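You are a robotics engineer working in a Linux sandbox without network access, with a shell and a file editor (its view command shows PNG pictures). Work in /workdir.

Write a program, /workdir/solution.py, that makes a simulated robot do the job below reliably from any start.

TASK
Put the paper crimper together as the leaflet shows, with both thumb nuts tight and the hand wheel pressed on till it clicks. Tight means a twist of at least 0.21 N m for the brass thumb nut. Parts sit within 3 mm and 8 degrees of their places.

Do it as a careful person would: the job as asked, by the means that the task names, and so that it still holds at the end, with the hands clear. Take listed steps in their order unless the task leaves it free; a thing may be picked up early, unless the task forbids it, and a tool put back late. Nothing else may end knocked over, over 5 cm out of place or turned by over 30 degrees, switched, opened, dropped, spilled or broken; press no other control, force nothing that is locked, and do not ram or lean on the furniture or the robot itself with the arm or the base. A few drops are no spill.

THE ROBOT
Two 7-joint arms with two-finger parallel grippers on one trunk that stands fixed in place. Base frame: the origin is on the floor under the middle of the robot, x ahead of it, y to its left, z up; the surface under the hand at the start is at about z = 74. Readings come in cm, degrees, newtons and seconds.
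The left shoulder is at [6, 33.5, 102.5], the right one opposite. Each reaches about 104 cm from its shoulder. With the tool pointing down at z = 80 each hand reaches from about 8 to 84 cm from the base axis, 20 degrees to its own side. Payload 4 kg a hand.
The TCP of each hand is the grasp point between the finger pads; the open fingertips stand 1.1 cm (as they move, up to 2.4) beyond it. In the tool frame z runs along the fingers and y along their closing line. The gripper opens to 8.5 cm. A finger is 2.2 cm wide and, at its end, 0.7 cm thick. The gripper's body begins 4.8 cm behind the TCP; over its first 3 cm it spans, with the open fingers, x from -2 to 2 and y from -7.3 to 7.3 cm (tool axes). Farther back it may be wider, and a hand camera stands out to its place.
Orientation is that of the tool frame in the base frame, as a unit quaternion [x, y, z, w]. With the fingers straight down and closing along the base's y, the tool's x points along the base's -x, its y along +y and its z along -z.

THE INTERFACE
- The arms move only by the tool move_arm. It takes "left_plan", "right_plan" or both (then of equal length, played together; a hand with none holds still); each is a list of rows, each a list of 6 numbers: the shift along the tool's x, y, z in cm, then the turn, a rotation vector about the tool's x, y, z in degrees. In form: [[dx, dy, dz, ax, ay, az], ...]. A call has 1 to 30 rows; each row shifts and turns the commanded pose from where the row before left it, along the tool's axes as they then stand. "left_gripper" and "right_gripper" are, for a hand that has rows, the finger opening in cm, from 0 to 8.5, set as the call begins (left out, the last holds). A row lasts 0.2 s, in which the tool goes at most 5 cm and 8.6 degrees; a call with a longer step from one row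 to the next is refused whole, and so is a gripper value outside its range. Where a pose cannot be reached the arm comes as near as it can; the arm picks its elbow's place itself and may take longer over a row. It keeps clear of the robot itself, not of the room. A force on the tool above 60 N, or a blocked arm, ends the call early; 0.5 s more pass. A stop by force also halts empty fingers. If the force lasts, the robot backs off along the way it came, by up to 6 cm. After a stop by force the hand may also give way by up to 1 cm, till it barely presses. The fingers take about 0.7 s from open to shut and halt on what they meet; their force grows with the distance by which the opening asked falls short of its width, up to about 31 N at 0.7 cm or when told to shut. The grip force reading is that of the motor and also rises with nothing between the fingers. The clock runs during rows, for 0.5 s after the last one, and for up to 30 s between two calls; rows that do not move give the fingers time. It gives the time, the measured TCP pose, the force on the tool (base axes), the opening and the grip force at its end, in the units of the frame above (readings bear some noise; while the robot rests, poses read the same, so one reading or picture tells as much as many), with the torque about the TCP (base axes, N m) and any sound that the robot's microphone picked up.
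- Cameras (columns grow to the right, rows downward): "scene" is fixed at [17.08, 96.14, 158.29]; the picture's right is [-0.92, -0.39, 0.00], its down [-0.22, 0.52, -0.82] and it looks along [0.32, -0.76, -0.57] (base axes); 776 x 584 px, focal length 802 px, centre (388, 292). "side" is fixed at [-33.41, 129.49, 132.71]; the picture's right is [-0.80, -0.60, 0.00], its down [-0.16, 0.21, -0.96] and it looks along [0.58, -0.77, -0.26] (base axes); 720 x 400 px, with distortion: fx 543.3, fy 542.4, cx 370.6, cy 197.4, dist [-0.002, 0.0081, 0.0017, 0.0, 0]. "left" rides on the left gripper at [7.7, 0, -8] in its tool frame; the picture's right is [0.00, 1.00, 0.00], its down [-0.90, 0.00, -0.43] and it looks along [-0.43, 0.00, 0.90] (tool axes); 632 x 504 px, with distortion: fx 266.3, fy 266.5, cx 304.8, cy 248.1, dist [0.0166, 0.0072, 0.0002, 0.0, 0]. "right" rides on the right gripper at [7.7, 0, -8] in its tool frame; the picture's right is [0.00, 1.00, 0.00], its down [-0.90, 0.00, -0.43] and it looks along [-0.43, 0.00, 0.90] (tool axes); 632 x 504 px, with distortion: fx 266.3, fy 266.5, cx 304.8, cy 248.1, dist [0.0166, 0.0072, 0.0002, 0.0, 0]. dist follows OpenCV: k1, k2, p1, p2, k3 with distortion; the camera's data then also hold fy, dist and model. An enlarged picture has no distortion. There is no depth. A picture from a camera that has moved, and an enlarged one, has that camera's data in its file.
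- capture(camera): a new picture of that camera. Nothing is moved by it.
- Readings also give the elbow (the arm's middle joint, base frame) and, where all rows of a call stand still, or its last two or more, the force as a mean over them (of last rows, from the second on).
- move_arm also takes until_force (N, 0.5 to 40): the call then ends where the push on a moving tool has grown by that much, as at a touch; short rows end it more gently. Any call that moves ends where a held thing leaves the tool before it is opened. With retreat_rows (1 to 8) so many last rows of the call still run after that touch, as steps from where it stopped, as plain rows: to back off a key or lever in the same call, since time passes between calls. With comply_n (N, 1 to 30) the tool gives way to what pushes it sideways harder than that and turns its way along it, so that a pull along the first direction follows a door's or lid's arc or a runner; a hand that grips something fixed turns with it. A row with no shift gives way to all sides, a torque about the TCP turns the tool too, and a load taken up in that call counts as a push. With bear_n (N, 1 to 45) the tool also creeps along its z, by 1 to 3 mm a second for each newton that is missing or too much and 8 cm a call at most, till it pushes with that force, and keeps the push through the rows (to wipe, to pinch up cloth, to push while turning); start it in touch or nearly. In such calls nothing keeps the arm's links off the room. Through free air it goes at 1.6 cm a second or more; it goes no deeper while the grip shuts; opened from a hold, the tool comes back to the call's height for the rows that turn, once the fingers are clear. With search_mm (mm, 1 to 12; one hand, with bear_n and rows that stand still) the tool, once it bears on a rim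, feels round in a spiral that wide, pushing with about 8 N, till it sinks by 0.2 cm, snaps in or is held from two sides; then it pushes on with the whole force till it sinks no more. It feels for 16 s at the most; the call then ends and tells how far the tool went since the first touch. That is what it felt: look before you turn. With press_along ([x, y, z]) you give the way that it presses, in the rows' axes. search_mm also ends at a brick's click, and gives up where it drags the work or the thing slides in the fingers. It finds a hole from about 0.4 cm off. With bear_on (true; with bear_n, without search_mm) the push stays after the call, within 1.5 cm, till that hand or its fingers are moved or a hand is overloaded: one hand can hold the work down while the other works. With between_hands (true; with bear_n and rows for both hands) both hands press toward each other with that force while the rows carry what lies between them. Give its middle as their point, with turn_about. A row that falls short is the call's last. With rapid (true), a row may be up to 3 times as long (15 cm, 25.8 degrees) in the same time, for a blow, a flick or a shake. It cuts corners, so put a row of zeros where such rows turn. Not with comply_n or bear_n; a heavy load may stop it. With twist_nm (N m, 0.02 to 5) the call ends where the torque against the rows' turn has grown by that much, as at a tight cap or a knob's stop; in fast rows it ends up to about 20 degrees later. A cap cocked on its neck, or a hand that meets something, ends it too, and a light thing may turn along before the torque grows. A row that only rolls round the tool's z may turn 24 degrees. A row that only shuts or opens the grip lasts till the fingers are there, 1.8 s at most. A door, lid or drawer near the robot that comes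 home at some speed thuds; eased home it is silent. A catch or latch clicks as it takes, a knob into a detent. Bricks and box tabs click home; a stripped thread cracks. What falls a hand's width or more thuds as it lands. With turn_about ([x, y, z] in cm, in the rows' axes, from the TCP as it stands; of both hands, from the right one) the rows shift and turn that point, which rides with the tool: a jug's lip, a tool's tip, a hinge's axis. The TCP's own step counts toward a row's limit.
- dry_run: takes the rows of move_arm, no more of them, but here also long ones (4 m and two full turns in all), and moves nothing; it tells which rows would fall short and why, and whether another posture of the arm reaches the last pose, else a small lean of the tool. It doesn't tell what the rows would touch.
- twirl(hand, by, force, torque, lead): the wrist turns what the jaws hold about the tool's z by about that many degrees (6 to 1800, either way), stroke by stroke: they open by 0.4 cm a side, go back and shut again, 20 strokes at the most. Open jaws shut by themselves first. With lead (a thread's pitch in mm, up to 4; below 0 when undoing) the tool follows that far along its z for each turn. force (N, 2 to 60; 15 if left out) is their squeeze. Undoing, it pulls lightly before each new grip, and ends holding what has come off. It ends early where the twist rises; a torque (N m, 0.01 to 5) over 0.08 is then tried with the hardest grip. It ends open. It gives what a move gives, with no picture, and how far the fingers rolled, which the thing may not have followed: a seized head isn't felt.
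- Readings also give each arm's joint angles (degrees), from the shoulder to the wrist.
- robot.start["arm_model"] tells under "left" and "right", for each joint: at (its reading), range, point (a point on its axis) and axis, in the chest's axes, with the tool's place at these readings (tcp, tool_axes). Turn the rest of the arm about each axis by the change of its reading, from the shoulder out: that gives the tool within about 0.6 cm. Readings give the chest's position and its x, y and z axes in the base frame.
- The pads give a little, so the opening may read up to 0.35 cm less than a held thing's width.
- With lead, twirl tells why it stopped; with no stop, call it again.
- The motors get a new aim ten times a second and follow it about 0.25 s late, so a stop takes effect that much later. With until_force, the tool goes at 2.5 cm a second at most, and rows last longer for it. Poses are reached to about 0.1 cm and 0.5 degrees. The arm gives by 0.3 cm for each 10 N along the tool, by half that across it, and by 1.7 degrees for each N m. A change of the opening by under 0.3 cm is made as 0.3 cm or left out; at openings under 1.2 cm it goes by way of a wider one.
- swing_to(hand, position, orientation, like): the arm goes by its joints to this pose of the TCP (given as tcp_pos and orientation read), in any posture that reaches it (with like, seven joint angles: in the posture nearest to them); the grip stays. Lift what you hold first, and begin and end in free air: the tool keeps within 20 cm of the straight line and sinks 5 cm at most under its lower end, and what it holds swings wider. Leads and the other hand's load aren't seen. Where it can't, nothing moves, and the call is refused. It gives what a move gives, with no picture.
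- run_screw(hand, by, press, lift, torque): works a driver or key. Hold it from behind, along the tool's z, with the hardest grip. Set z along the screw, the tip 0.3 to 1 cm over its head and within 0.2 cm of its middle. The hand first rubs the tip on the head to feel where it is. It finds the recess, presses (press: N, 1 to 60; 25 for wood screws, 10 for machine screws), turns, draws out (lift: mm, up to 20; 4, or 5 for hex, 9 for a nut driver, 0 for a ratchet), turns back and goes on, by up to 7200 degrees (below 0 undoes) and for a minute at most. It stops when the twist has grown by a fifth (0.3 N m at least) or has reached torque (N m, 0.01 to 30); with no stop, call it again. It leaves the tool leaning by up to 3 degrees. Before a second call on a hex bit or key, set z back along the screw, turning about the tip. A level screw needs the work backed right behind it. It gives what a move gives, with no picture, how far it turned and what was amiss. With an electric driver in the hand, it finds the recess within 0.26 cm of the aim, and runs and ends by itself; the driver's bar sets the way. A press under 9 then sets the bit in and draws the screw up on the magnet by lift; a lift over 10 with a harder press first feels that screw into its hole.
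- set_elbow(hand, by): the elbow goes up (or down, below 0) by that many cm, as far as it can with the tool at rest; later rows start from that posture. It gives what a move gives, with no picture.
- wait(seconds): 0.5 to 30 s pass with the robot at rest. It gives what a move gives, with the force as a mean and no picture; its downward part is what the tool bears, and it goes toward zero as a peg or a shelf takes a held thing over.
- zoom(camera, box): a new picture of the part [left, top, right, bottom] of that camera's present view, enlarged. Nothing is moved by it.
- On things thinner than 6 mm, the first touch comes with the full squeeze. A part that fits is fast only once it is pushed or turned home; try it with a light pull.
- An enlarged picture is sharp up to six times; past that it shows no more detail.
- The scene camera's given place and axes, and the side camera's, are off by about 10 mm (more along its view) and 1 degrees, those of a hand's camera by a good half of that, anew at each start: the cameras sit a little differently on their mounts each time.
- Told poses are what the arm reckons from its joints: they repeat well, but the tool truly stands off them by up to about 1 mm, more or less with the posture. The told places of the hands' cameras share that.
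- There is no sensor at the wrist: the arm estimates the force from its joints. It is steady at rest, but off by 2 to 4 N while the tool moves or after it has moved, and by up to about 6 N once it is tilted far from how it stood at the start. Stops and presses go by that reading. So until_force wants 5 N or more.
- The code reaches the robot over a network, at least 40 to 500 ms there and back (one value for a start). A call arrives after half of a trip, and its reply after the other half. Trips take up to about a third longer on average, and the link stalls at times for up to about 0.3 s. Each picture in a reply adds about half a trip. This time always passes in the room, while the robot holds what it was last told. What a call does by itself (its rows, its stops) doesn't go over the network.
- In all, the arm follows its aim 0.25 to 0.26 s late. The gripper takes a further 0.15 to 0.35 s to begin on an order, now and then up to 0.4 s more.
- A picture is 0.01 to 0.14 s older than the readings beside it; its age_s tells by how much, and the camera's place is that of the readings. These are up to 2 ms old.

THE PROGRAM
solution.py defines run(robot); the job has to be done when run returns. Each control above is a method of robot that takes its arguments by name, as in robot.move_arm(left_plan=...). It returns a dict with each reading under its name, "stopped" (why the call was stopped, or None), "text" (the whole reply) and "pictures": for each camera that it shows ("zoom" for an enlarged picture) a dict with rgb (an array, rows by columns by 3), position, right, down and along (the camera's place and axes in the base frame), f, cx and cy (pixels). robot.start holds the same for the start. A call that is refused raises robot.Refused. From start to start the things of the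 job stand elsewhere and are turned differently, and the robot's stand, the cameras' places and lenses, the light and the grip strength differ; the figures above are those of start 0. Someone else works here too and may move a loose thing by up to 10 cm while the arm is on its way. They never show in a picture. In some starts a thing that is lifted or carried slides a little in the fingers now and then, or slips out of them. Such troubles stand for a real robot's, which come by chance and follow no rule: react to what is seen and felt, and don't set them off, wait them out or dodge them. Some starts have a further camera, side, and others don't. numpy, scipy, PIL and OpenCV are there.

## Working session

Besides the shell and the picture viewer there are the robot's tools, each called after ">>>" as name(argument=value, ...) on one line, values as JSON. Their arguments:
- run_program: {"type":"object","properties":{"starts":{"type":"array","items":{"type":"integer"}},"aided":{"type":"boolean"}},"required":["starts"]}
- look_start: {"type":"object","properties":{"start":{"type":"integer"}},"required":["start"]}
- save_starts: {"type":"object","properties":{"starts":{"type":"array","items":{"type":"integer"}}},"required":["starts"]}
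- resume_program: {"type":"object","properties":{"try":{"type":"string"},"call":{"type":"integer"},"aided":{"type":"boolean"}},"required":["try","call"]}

Start 0 reads:
clock: 0.0
left_tcp_pos: [44.34, 12.18, 104.94]
left_orientation: [0.0, 1.0, -0.001, 0.0]
left_wrist_force: [0.0, 0.0, 0.0]
left_torque: [0.0, 0.0, 0.0]
left_grip_width: 8.53
left_finger_force: 0.1
left_joint angles: [-0.5, 23.2, -43.0, 83.3, 15.8, 79.6, 137.0]
left_elbow: [22.09, 33.81, 141.3]
right_tcp_pos: [46.76, -27.7, 108.92]
right_orientation: [0.0, 1.0, 0.0, 0.0]
right_wrist_force: [0.0, 0.0, 0.0]
right_torque: [0.0, 0.0, 0.0]
right_grip_width: 8.53
right_finger_force: 0.1
right_joint angles: [-38.1, 29.8, -75.7, 81.4, 28.8, 90.5, 144.7]
right_elbow: [21.39, -46.39, 139.3]
chest position: [0.01, 0.0, 102.49]
chest axes: [[1.0, 0.0004, 0.0], [-0.0004, 1.0, 0.0], [0.0, 0.0, 1.0]]
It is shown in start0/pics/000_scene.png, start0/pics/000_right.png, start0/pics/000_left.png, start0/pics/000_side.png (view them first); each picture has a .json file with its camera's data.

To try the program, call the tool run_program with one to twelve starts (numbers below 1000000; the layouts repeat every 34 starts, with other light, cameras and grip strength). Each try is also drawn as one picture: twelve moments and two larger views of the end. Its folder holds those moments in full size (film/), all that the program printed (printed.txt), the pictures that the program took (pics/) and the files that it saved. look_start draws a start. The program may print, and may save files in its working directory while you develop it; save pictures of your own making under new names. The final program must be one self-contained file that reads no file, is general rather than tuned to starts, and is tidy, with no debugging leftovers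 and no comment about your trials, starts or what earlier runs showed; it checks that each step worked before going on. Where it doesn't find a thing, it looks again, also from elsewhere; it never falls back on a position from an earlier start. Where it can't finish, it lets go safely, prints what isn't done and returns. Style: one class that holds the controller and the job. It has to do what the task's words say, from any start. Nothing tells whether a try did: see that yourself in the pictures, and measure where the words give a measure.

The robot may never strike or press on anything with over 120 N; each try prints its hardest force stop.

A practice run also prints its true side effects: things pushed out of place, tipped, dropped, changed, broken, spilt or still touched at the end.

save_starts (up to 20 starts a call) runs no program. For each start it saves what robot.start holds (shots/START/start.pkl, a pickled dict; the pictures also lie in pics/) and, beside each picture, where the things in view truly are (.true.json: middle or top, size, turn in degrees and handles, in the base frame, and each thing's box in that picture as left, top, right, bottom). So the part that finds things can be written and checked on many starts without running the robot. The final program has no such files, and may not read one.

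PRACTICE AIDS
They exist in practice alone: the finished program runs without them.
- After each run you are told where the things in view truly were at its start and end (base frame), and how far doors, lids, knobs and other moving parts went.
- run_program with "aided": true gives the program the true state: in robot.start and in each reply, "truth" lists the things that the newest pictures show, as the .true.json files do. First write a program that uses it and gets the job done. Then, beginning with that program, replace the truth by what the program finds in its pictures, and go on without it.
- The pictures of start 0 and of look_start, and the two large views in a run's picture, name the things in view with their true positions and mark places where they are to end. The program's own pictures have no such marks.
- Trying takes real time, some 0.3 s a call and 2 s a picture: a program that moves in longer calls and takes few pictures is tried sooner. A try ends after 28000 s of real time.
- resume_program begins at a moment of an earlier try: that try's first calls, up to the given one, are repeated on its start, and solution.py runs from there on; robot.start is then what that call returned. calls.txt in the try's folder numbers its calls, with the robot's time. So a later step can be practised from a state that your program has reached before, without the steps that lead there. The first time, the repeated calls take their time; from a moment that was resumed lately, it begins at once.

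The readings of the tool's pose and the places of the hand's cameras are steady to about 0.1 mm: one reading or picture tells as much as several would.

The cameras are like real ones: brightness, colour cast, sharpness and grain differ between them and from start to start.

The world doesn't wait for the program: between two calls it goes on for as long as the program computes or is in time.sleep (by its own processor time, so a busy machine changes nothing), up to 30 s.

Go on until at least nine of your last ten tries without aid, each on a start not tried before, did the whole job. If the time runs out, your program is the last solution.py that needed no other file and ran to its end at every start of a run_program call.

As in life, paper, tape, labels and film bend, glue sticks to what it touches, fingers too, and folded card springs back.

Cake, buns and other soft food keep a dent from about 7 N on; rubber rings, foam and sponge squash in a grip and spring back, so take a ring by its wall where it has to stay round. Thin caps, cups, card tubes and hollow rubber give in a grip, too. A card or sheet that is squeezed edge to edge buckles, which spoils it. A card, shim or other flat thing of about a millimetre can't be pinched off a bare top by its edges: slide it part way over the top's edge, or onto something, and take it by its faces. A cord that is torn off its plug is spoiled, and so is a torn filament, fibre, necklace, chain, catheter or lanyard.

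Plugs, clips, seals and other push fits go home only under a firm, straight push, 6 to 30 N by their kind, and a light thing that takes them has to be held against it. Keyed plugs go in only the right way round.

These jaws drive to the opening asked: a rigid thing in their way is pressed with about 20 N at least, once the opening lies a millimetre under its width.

```bash
cd /workdir; ls -laR . | head -50; cat start0/pics/*.json; nproc; free -g; python3 -V; pip list 2>/dev/null
```

```text
.:
total 16
drwxr-xr-x  4 agent agent 4096 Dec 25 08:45 .
drwxr-xr-x 22 root  root  4096 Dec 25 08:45 ..
drwxr-xr-x  2 agent agent 4096 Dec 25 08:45 pics
drwxr-xr-x  3 agent agent 4096 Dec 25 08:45 start0

./pics:
total 8
drwxr-xr-x 2 agent agent 4096 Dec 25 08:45 .
drwxr-xr-x 4 agent agent 4096 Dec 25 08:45 ..

./start0:
total 12
drwxr-xr-x 3 agent agent 4096 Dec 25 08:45 .
drwxr-xr-x 4 agent agent 4096 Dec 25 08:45 ..
drwxr-xr-x 2 agent agent 4096 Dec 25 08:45 pics

./start0/pics:
total 1892
drwxr-xr-x 2 agent agent   4096 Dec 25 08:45 .
drwxr-xr-x 3 agent agent   4096 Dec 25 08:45 ..
-rw-r--r-- 1 agent agent    268 Jan  1  1970 000_left.json
-rw-r--r-- 1 agent agent 428870 Jan  1  1970 000_left.png
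-rw-r--r-- 1 agent agent    268 Jan  1  1970 000_right.json
-rw-r--r-- 1 agent agent 353131 Jan  1  1970 000_right.png
-rw-r--r-- 1 agent agent    196 Jan  1  1970 000_scene.json
-rw-r--r-- 1 agent agent 687378 Jan  1  1970 000_scene.png
-rw-r--r-- 1 agent agent    273 Jan  1  1970 000_side.json
-rw-r--r-- 1 agent agent 437278 Jan  1  1970 000_side.png
{"position": [36.65, 12.12, 112.96], "right": [-0.0013, 1.0, -0.0019], "down": [0.9028, 0.002, 0.4301], "along": [0.4301, -0.0011, -0.9028], "f": 266.3, "cx": 304.8, "cy": 248.1, "fy": 266.5, "dist": [0.0166, 0.0072, 0.0002, 0.0, 0], "model": "radial", "age_s": 0.119}{"position": [39.11, -27.78, 116.93], "right": [-0.0014, 1.0, 0.0003], "down": [0.9028, 0.0012, 0.4301], "along": [0.4301, 0.0009, -0.9028], "f": 266.3, "cx": 304.8, "cy": 248.1, "fy": 266.5, "dist": [0.0166, 0.0072, 0.0002, 0.0, 0], "model": "radial", "age_s": 0.107}{"position": [17.08, 96.14, 158.29], "right": [-0.9191, -0.3941, 0.0], "down": [-0.2233, 0.5208, -0.824], "along": [0.3248, -0.7573, -0.5666], "f": 802.3, "cx": 388.0, "cy": 292.0, "age_s": 0.132}{"position": [-33.41, 129.49, 132.71], "right": [-0.8001, -0.5999, 0.0], "down": [-0.1585, 0.2114, -0.9645], "along": [0.5786, -0.7716, -0.2642], "f": 543.3, "cx": 370.6, "cy": 197.4, "fy": 542.4, "dist": [-0.002, 0.0081, 0.0017, 0.0, 0], "model": "radial", "age_s": 0.119}2
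               total        used        free      shared  buff/cache   available
Mem:               3           0           3           0           0           3
Swap:              0           0           0
Python 3.13.15
```

View /workdir/start0/pics/000_scene.png

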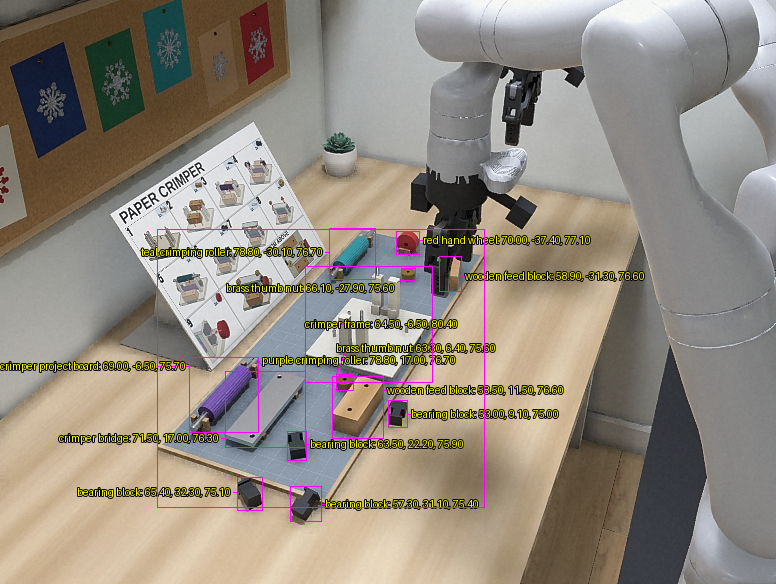

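View /workdir/start0/pics/000_right.png

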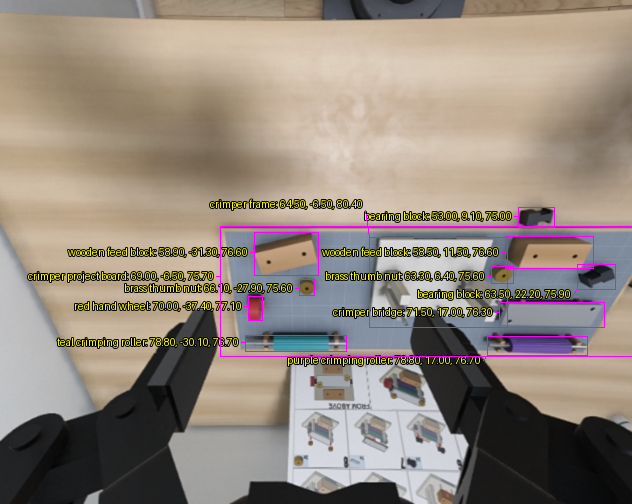

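View /workdir/start0/pics/000_left.png

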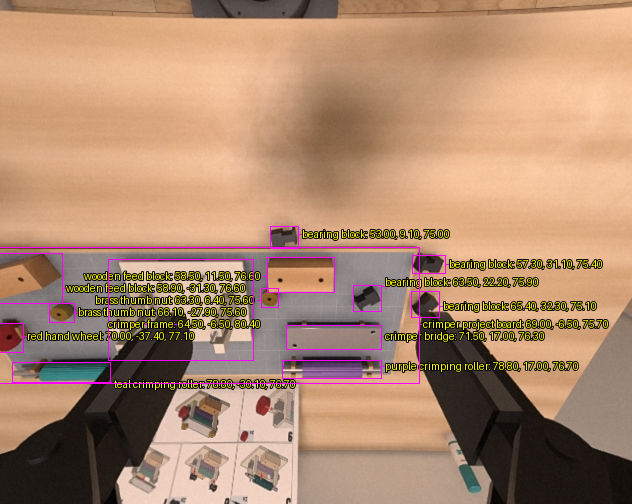

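View /workdir/start0/pics/000_side.png

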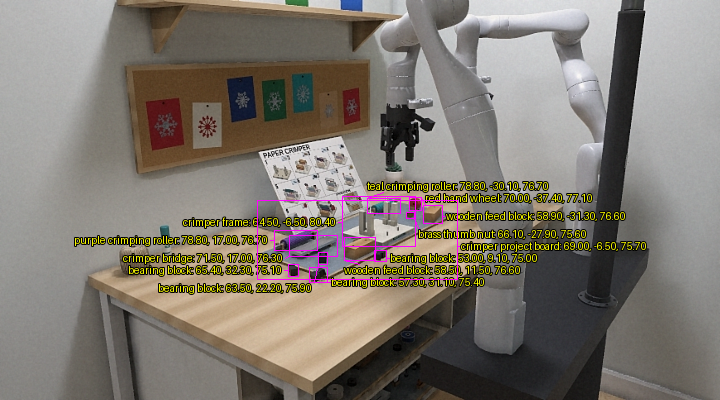

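>>> save_starts(starts=[0,1,2,3,4,5,6,7,8,9,10,11,12,13,14,15,16,17,18,19])

```text
shots/0: start.pkl, pics/000_scene.true.json, pics/000_right.true.json, pics/000_left.true.json, pics/000_side.true.json
shots/1: start.pkl, pics/000_scene.true.json, pics/000_right.true.json, pics/000_left.true.json, pics/000_side.true.json
shots/2: start.pkl, pics/000_scene.true.json, pics/000_right.true.json, pics/000_left.true.json, pics/000_side.true.json
shots/3: start.pkl, pics/000_scene.true.json, pics/000_right.true.json, pics/000_left.true.json, pics/000_side.true.json
shots/4: start.pkl, pics/000_scene.true.json, pics/000_right.true.json, pics/000_left.true.json, pics/000_side.true.json
shots/5: start.pkl, pics/000_scene.true.json, pics/000_right.true.json, pics/000_left.true.json, pics/000_side.true.json
shots/6: start.pkl, pics/000_scene.true.json, pics/000_right.true.json, pics/000_left.true.json, pics/000_side.true.json
shots/7: start.pkl, pics/000_scene.true.json, pics/000_right.true.json, pics/000_left.true.json, pics/000_side.true.json
shots/8: start.pkl, pics/000_scene.true.json, pics/000_right.true.json, pics/000_left.true.json, pics/000_side.true.json
shots/9: start.pkl, pics/000_scene.true.json, pics/000_right.true.json, pics/000_left.true.json, pics/000_side.true.json
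shots/10: start.pkl, pics/000_scene.true.json, pics/000_right.true.json, pics/000_left.true.json, pics/000_side.true.json
shots/11: start.pkl, pics/000_scene.true.json, pics/000_right.true.json, pics/000_left.true.json, pics/000_side.true.json
shots/12: start.pkl, pics/000_scene.true.json, pics/000_right.true.json, pics/000_left.true.json, pics/000_side.true.json
shots/13: start.pkl, pics/000_scene.true.json, pics/000_right.true.json, pics/000_left.true.json, pics/000_side.true.json
shots/14: start.pkl, pics/000_scene.true.json, pics/000_right.true.json, pics/000_left.true.json, pics/000_side.true.json
shots/15: start.pkl, pics/000_scene.true.json, pics/000_right.true.json, pics/000_left.true.json, pics/000_side.true.json
shots/16: start.pkl, pics/000_scene.true.json, pics/000_right.true.json, pics/000_left.true.json, pics/000_side.true.json
shots/17: start.pkl, pics/000_scene.true.json, pics/000_right.true.json, pics/000_left.true.json, pics/000_side.true.json
shots/18: start.pkl, pics/000_scene.true.json, pics/000_right.true.json, pics/000_left.true.json, pics/000_side.true.json
shots/19: start.pkl, pics/000_scene.true.json, pics/000_right.true.json, pics/000_left.true.json, pics/000_side.true.json
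```

>>> run_program(starts=[0], aided=true)

```text
start 0: the program ran to its end; ended at 4 s after 8 calls; force stops 0; side effects: none; picture: runs/002_start0/film.png
truly, at the start (base frame, cm): wooden feed block middle [58.5, 11.5, 76.6], turned -90.0 degrees; wooden feed block middle [58.9, -31.3, 76.6], turned 105.0 degrees; purple crimping roller middle [78.8, 17.0, 76.7], turned -4.0 degrees; teal crimping roller middle [78.8, -30.1, 76.7], turned 0.0 degrees; bearing block middle [57.3, 31.1, 75.4], turned 81.0 degrees; bearing block middle [65.4, 32.3, 75.1], turned 147.0 degrees; bearing block middle [53.0, 9.1, 75.0], turned -80.0 degrees; bearing block middle [63.5, 22.2, 75.9], turned 126.0 degrees; crimper bridge middle [71.5, 17.0, 76.3], turned -90.0 degrees; brass thumb nut middle [66.1, -27.9, 75.6], turned -127.0 degrees; brass thumb nut middle [63.3, 6.4, 75.6], turned -2.0 degrees; red hand wheel middle [70.0, -37.4, 77.1], turned 0.0 degrees; crimper frame middle [64.5, -6.5, 80.4], turned -90.0 degrees; crimper project board middle [69.0, -6.5, 75.7], turned -90.0 degrees
truly, at the end (base frame, cm): wooden feed block middle [58.5, 11.5, 76.6], turned -90.0 degrees; wooden feed block middle [58.9, -31.3, 76.6], turned 105.0 degrees; purple crimping roller middle [78.8, 17.0, 76.7], turned -4.0 degrees; teal crimping roller middle [78.8, -30.1, 76.7], turned 0.0 degrees; bearing block middle [57.3, 31.1, 75.4], turned 81.0 degrees; bearing block middle [65.4, 32.3, 75.1], turned 147.0 degrees; bearing block middle [53.0, 9.1, 75.0], turned -80.0 degrees; bearing block middle [63.5, 22.2, 75.9], turned 126.0 degrees; crimper bridge middle [71.5, 17.0, 76.3], turned -90.0 degrees; brass thumb nut middle [66.1, -27.9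, 75.6], turned -127.0 degrees; brass thumb nut middle [63.3, 6.4, 75.6], turned -2.0 degrees; red hand wheel middle [70.0, -37.4, 77.1], turned 0.0 degrees; crimper frame middle [64.5, -6.5, 80.4], turned -90.0 degrees; crimper project board middle [69.0, -6.5, 75.7], turned -90.0 degrees
6], 'size': [2.8, 2.8, 1.5], 'yaw': -2.0, 'tilt': 0, 'foot_top_z': [74.9, 76.4]}, {'name': 'red hand wheel', 'centre': [70.0, -37.4, 77.1], 'size': [4.4, 4.4, 1.8], 'yaw': 0.0, 'tilt': 90, 'foot_top_z': [74.7, 79.5]}, {'name': 'crimper frame', 'centre': [64.5, -6.5, 80.4], 'size': [18.6, 16.0, 11.0], 'yaw': -90.0, 'tilt': 0, 'foot_top_z': [74.9, 85.9]}, {'name': 'crimper project board', 'centre': [69.0, -6.5, 75.7], 'size': [72.0, 28.0, 3.4], 'yaw': -90.0, 'tilt': 0, 'foot_top_z': [74.0, 77.4]}], 'pictures': ['scene', 'right', 'left', 'side'], 'arm_model': {'left': {'at': [-0.47, 23.18, -43.04, 83.33, 15.79, 79.61, 136.96], 'range': [[-175.0, 175.0], [-126.0, 126.0], [-175.0, 175.0], [2.0, 145.0], [-175.0, 175.0], [-117.0, 117.0], [-175.0, 175.0]], 'point': [[6.0, 33.0, -12.84], [6.0, 33.54, 0.0], [14.27, 34.24, 19.34], [22.15, 33.84, 38.85], [36.74, 19.36, 35.29], [44.34, 12.23, 33.4], [44.33, 12.19, 16.65]], 'axis': [[0.0, 0.0, -1.0], [-0.0081, 1.0, 0.0], [0.3936, 0.0032, 0.9193], [0.6214, 0.736, -0.2686], [0.7186, -0.6721, -0.1789], [0.6829, 0.7305, -0.001], [0.0005, -0.0018, -1.0]], 'slides': [False, False, False, False, False, False, False], 'tcp': [44.34, 12.16, 2.45], 'tool_axes': [[-1.0, 0.0006, -0.0005], [0.0006, 1.0, -0.0018], [0.0005, -0.0018, -1.0]]}, 'right': {'at': [-38.08, 29.82, -75.71, 81.38, 28.81, 90.46, 144.71], 'range': [[-175.0, 175.0], [-126.0, 126.0], [-175.0, 175.0], [2.0, 145.0], [-175.0, 175.0], [-117.0, 117.0], [-175.0, 175.0]], 'point': [[6.0, -33.0, -12.84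], [5.67, -33.42, 0.0], [13.51, -40.38, 18.25], [21.42, -46.37, 36.81], [38.11, -33.88, 37.3], [46.75, -27.75, 37.39], [46.75, -27.73, 20.65]], 'axis': [[0.0, 0.0, 1.0], [0.6167, 0.7872, 0.0], [-0.3915, 0.3067, -0.8676], [-0.5096, 0.7128, 0.4819], [-0.8163, -0.5776, -0.0087], [-0.5776, 0.8163, 0.0001], [-0.0005, -0.0004, 1.0]], 'slides': [False, False, False, False, False, False, False], 'tcp': [46.75, -27.72, 6.44], 'tool_axes': [[-1.0, 0.0001, -0.0005], [0.0001, 1.0, 0.0004], [0.0005, 0.0004, -1.0]]}}}
2.25 times; it has an f, cx and cy of its own (584, 776, 3)
5.31 times; it has an f, cx and cy of its own (584, 776, 3)
5.31 times; it has an f, cx and cy of its own (584, 776, 3)
4.87 times; it has an f, cx and cy of its own (584, 776, 3)
4.87 times; it has an f, cx and cy of its own (584, 776, 3)
4.17 times; it has an f, cx and cy of its own (584, 776, 3)
4.31 times; it has an f, cx and cy of its own (584, 776, 3)
4.56 times; it has an f, cx and cy of its own (584, 776, 3)
```

```bash
cd /workdir; ls -R runs/002_start0 | head -60; cat runs/002_start0/printed.txt | head -c 5000; cat runs/002_start0/calls.txt
```

```text
runs/002_start0:
calls.txt
film
film.png
pics
printed.txt
solution.py

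runs/002_start0/film:
00_0s.png
01_0s.png
02_0s.png
03_0s.png
04_0s.png
05_0s.png
06_4s.png
07_4s.png
08_4s.png
09_4s.png
10_4s.png
11_4s.png

runs/002_start0/pics:
000_left.json
000_left.png
000_right.json
000_right.png
000_scene.json
000_scene.png
000_side.json
000_side.png
001_zoom.json
001_zoom.png
002_zoom.json
002_zoom.png
003_zoom.json
003_zoom.png
004_zoom.json
004_zoom.png
005_zoom.json
005_zoom.png
006_zoom.json
006_zoom.png
007_zoom.json
007_zoom.png
008_zoom.json
008_zoom.png
{'stopped': None, 'text': 'clock: 0.0\nleft_tcp_pos: [44.34, 12.18, 104.94]\nleft_orientation: [0.0, 1.0, -0.001, 0.0]\nleft_wrist_force: [0.0, 0.0, 0.0]\nleft_torque: [0.0, 0.0, 0.0]\nleft_grip_width: 8.53\nleft_finger_force: 0.1\nleft_joint angles: [-0.5, 23.2, -43.0, 83.3, 15.8, 79.6, 137.0]\nleft_elbow: [22.09, 33.81, 141.3]\nright_tcp_pos: [46.76, -27.7, 108.92]\nright_orientation: [0.0, 1.0, 0.0, 0.0]\nright_wrist_force: [0.0, 0.0, 0.0]\nright_torque: [0.0, 0.0, 0.0]\nright_grip_width: 8.53\nright_finger_force: 0.1\nright_joint angles: [-38.1, 29.8, -75.7, 81.4, 28.8, 90.5, 144.7]\nright_elbow: [21.39, -46.39, 139.3]\nchest position: [0.01, 0.0, 102.49]\nchest axes: [[1.0, 0.0004, 0.0], [-0.0004, 1.0, 0.0], [0.0, 0.0, 1.0]]', 'clock': 0.0, 'left_tcp_pos': [44.34, 12.18, 104.94], 'left_orientation': [0.0, 1.0, -0.001, 0.0], 'left_wrist_force': [0.0, 0.0, 0.0], 'left_torque': [0.0, 0.0, 0.0], 'left_grip_width': 8.53, 'left_finger_force': 0.1, 'left_joint angles': [-0.5, 23.2, -43.0, 83.3, 15.8, 79.6, 137.0], 'left_elbow': [22.09, 33.81, 141.3], 'right_tcp_pos': [46.76, -27.7, 108.92], 'right_orientation': [0.0, 1.0, 0.0, 0.0], 'right_wrist_force': [0.0, 0.0, 0.0], 'right_torque': [0.0, 0.0, 0.0], 'right_grip_width': 8.53, 'right_finger_force': 0.1, 'right_joint angles': [-38.1, 29.8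, -75.7, 81.4, 28.8, 90.5, 144.7], 'right_elbow': [21.39, -46.39, 139.3], 'chest position': [0.01, 0.0, 102.49], 'chest axes': [[1.0, 0.0004, 0.0], [-0.0004, 1.0, 0.0], [0.0, 0.0, 1.0]], 'truth': [{'name': 'wooden feed block', 'centre': [58.5, 11.5, 76.6], 'size': [9.6, 4.2, 3.4], 'yaw': -90.0, 'tilt': 0, 'foot_top_z': [74.9, 78.3]}, {'name': 'wooden feed block', 'centre': [58.9, -31.3, 76.6], 'size': [9.6, 4.2, 3.4], 'yaw': 105.0, 'tilt': 0, 'foot_top_z': [74.9, 78.3]}, {'name': 'purple crimping roller', 'centre': [78.8, 17.0, 76.7], 'size': [3.0, 3.0, 18.0], 'yaw': -4.0, 'tilt': 90, 'foot_top_z': [75.2, 78.2]}, {'name': 'teal crimping roller', 'centre': [78.8, -30.1, 76.7], 'size': [3.0, 3.0, 20.2], 'yaw': 0.0, 'tilt': 90, 'foot_top_z': [75.2, 78.2]}, {'name': 'bearing block', 'centre': [57.3, 31.1, 75.4], 'size': [3.7, 2.2, 1.9], 'yaw': 81.0, 'tilt': 17, 'foot_top_z': [74.0, 76.9]}, {'name': 'bearing block', 'centre': [65.4, 32.3, 75.1], 'size': [3.7, 2.2, 1.9], 'yaw': 147.0, 'tilt': 90, 'foot_top_z': [74.0, 76.2]}, {'name': 'bearing block', 'centre': [53.0, 9.1, 75.0], 'size': [3.7, 2.2, 1.9], 'yaw': -80.0, 'tilt': 0, 'foot_top_z': [74.0, 75.9]}, {'name': 'bearing block', 'centre': [63.5, 22.2, 75.9], 'size': [3.7, 2.2, 1.9], 'yaw': 126.0, 'tilt': 0, 'foot_top_z': [74.9, 76.8]}, {'name': 'crimper bridge', 'centre': [71.5, 17.0, 76.3], 'size': [16.0, 4.8, 0.8], 'yaw': -90.0, 'tilt': 0, 'foot_top_z': [75.9, 76.7]}, {'name': 'brass thumb nut', 'centre': [66.1, -27.9, 75.6], 'size': [2.8, 2.8, 1.5], 'yaw': -127.0, 'tilt': 0, 'foot_top_z': [74.9, 76.4]}, {'name': 'brass thumb nut', 'centre': [63.3, 6.4, 75.6], 'size': [2.8, 2.8, 1.5], 'yaw': -2.0, 'tilt': 0, 'foot_top_z': [74.9, 76.4]}, {'name': 'red hand wheel', 'centre': [70.0, -37.4, 77.1], 'size': [4.4, 4.4, 1.8], 'yaw':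 0.0, 'tilt': 90, 'foot_top_z': [74.7, 79.5]}, {'name': 'crimper frame', 'centre': [64.5, -6.5, 80.4], 'size': [18.6, 16.0, 11.0], 'yaw': -90.0, 'tilt': 0, 'foot_top_z': [74.9, 85.9]}, {'name': 'crimper project board', 'centre': [69.0, -6.5, 75.7], 'size': [72.0, 28.0, 3.4], 'yaw': -90.0, 'tilt': 0, 'foot_top_z': [74.0, 77.4]}], 'pictures': ['scene', 'right', 'left', 'side'], 'arm_model': {'left': {'at': [-0.47, 23.18, -43.04, 83.33, 15.79, 79.61, 136.96], 'range': [[-175.0, 175.0], [-126.0, 126.0], [-175.0, 175.0], [2.0, 145.0], [-175.0, 175.0], [-117.0, 117.0], [-175.0, 175.0]], 'point': [[6.0, 33.0, -12.84], [6.0, 33.54, 0.0], [14.27, 34.24, 19.34], [22.15, 33.84, 38.85], [36.74, 19.36, 35.29], [44.34, 12.23, 33.4], [44.33, 12.19, 16.65]], 'axis': [[0.0, 0.0, -1.0], [-0.0081, 1.0, 0.0], [0.3936, 0.0032, 0.9193], [0.6214, 0.736, -0.2686], [0.7186, -0.6721, -0.1789], [0.6829, 0.7305, -0.001], [0.0005, -0.0018, -1.0]], 'slides': [False, False, False, False, False, False, False], 'tcp': [44.34, 12.16, 2.45], 'tool_axes': [[-1.0, 0.0006, -0.0005], [0.0006, 1.0, -0.0018], [0.0005, -0.0018, -1.0]]}, 'right': {'at': [-38.08, 29.82, -75.71, 81.38, 28.81, 90.46, 144.71], 'range': [[-175.0, 175.0], [-126.0, 126.0], [-175.0, 175.0], [2.0, 145.0], [-175.0, 175.0], [-117.0, 117.0], [-175.0, 175.0]], 'point': [[6.0, -33.0, -12.84], [5.67, -33.42, 0.0], [13.51, -40.38, 18.25], [21.42, -46.37, 36.81], [38.11, -33.88, 37.3], [46.75, -27.75, 37.39], [46.75, -27.73, 20.65]], 'axis': [[0.0, 0.0, 1.0], [0.6167, 0.7872, 0.0], [-0.3915, 0.3067, -0.8676], [-0.5096, 0.7128, 0.4819], [-0.8163, -0.5776, -0.0087], [-0.5776, 0.8163, 0.0001], [-0.0005, -0.0004, 1.0]], 'slides': [False, False, False, False, False, False, False], 'tcp': [46.75, -27.72, 6.44], 'tool_axes': [[-1.0, 0.0001, -0.0005], [0.0001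, 1.0, 0.0004], [0.0005, 0.0004, -1.0]]}}}
2.25 times; it has an f, cx and cy of it1 0.2 s zoom
2 0.7 s zoom
3 1.2 s zoom
4 1.6 s zoom
5 2.1 s zoom
6 2.6 s zoom
7 3.0 s zoom
8 3.5 s zoom
```

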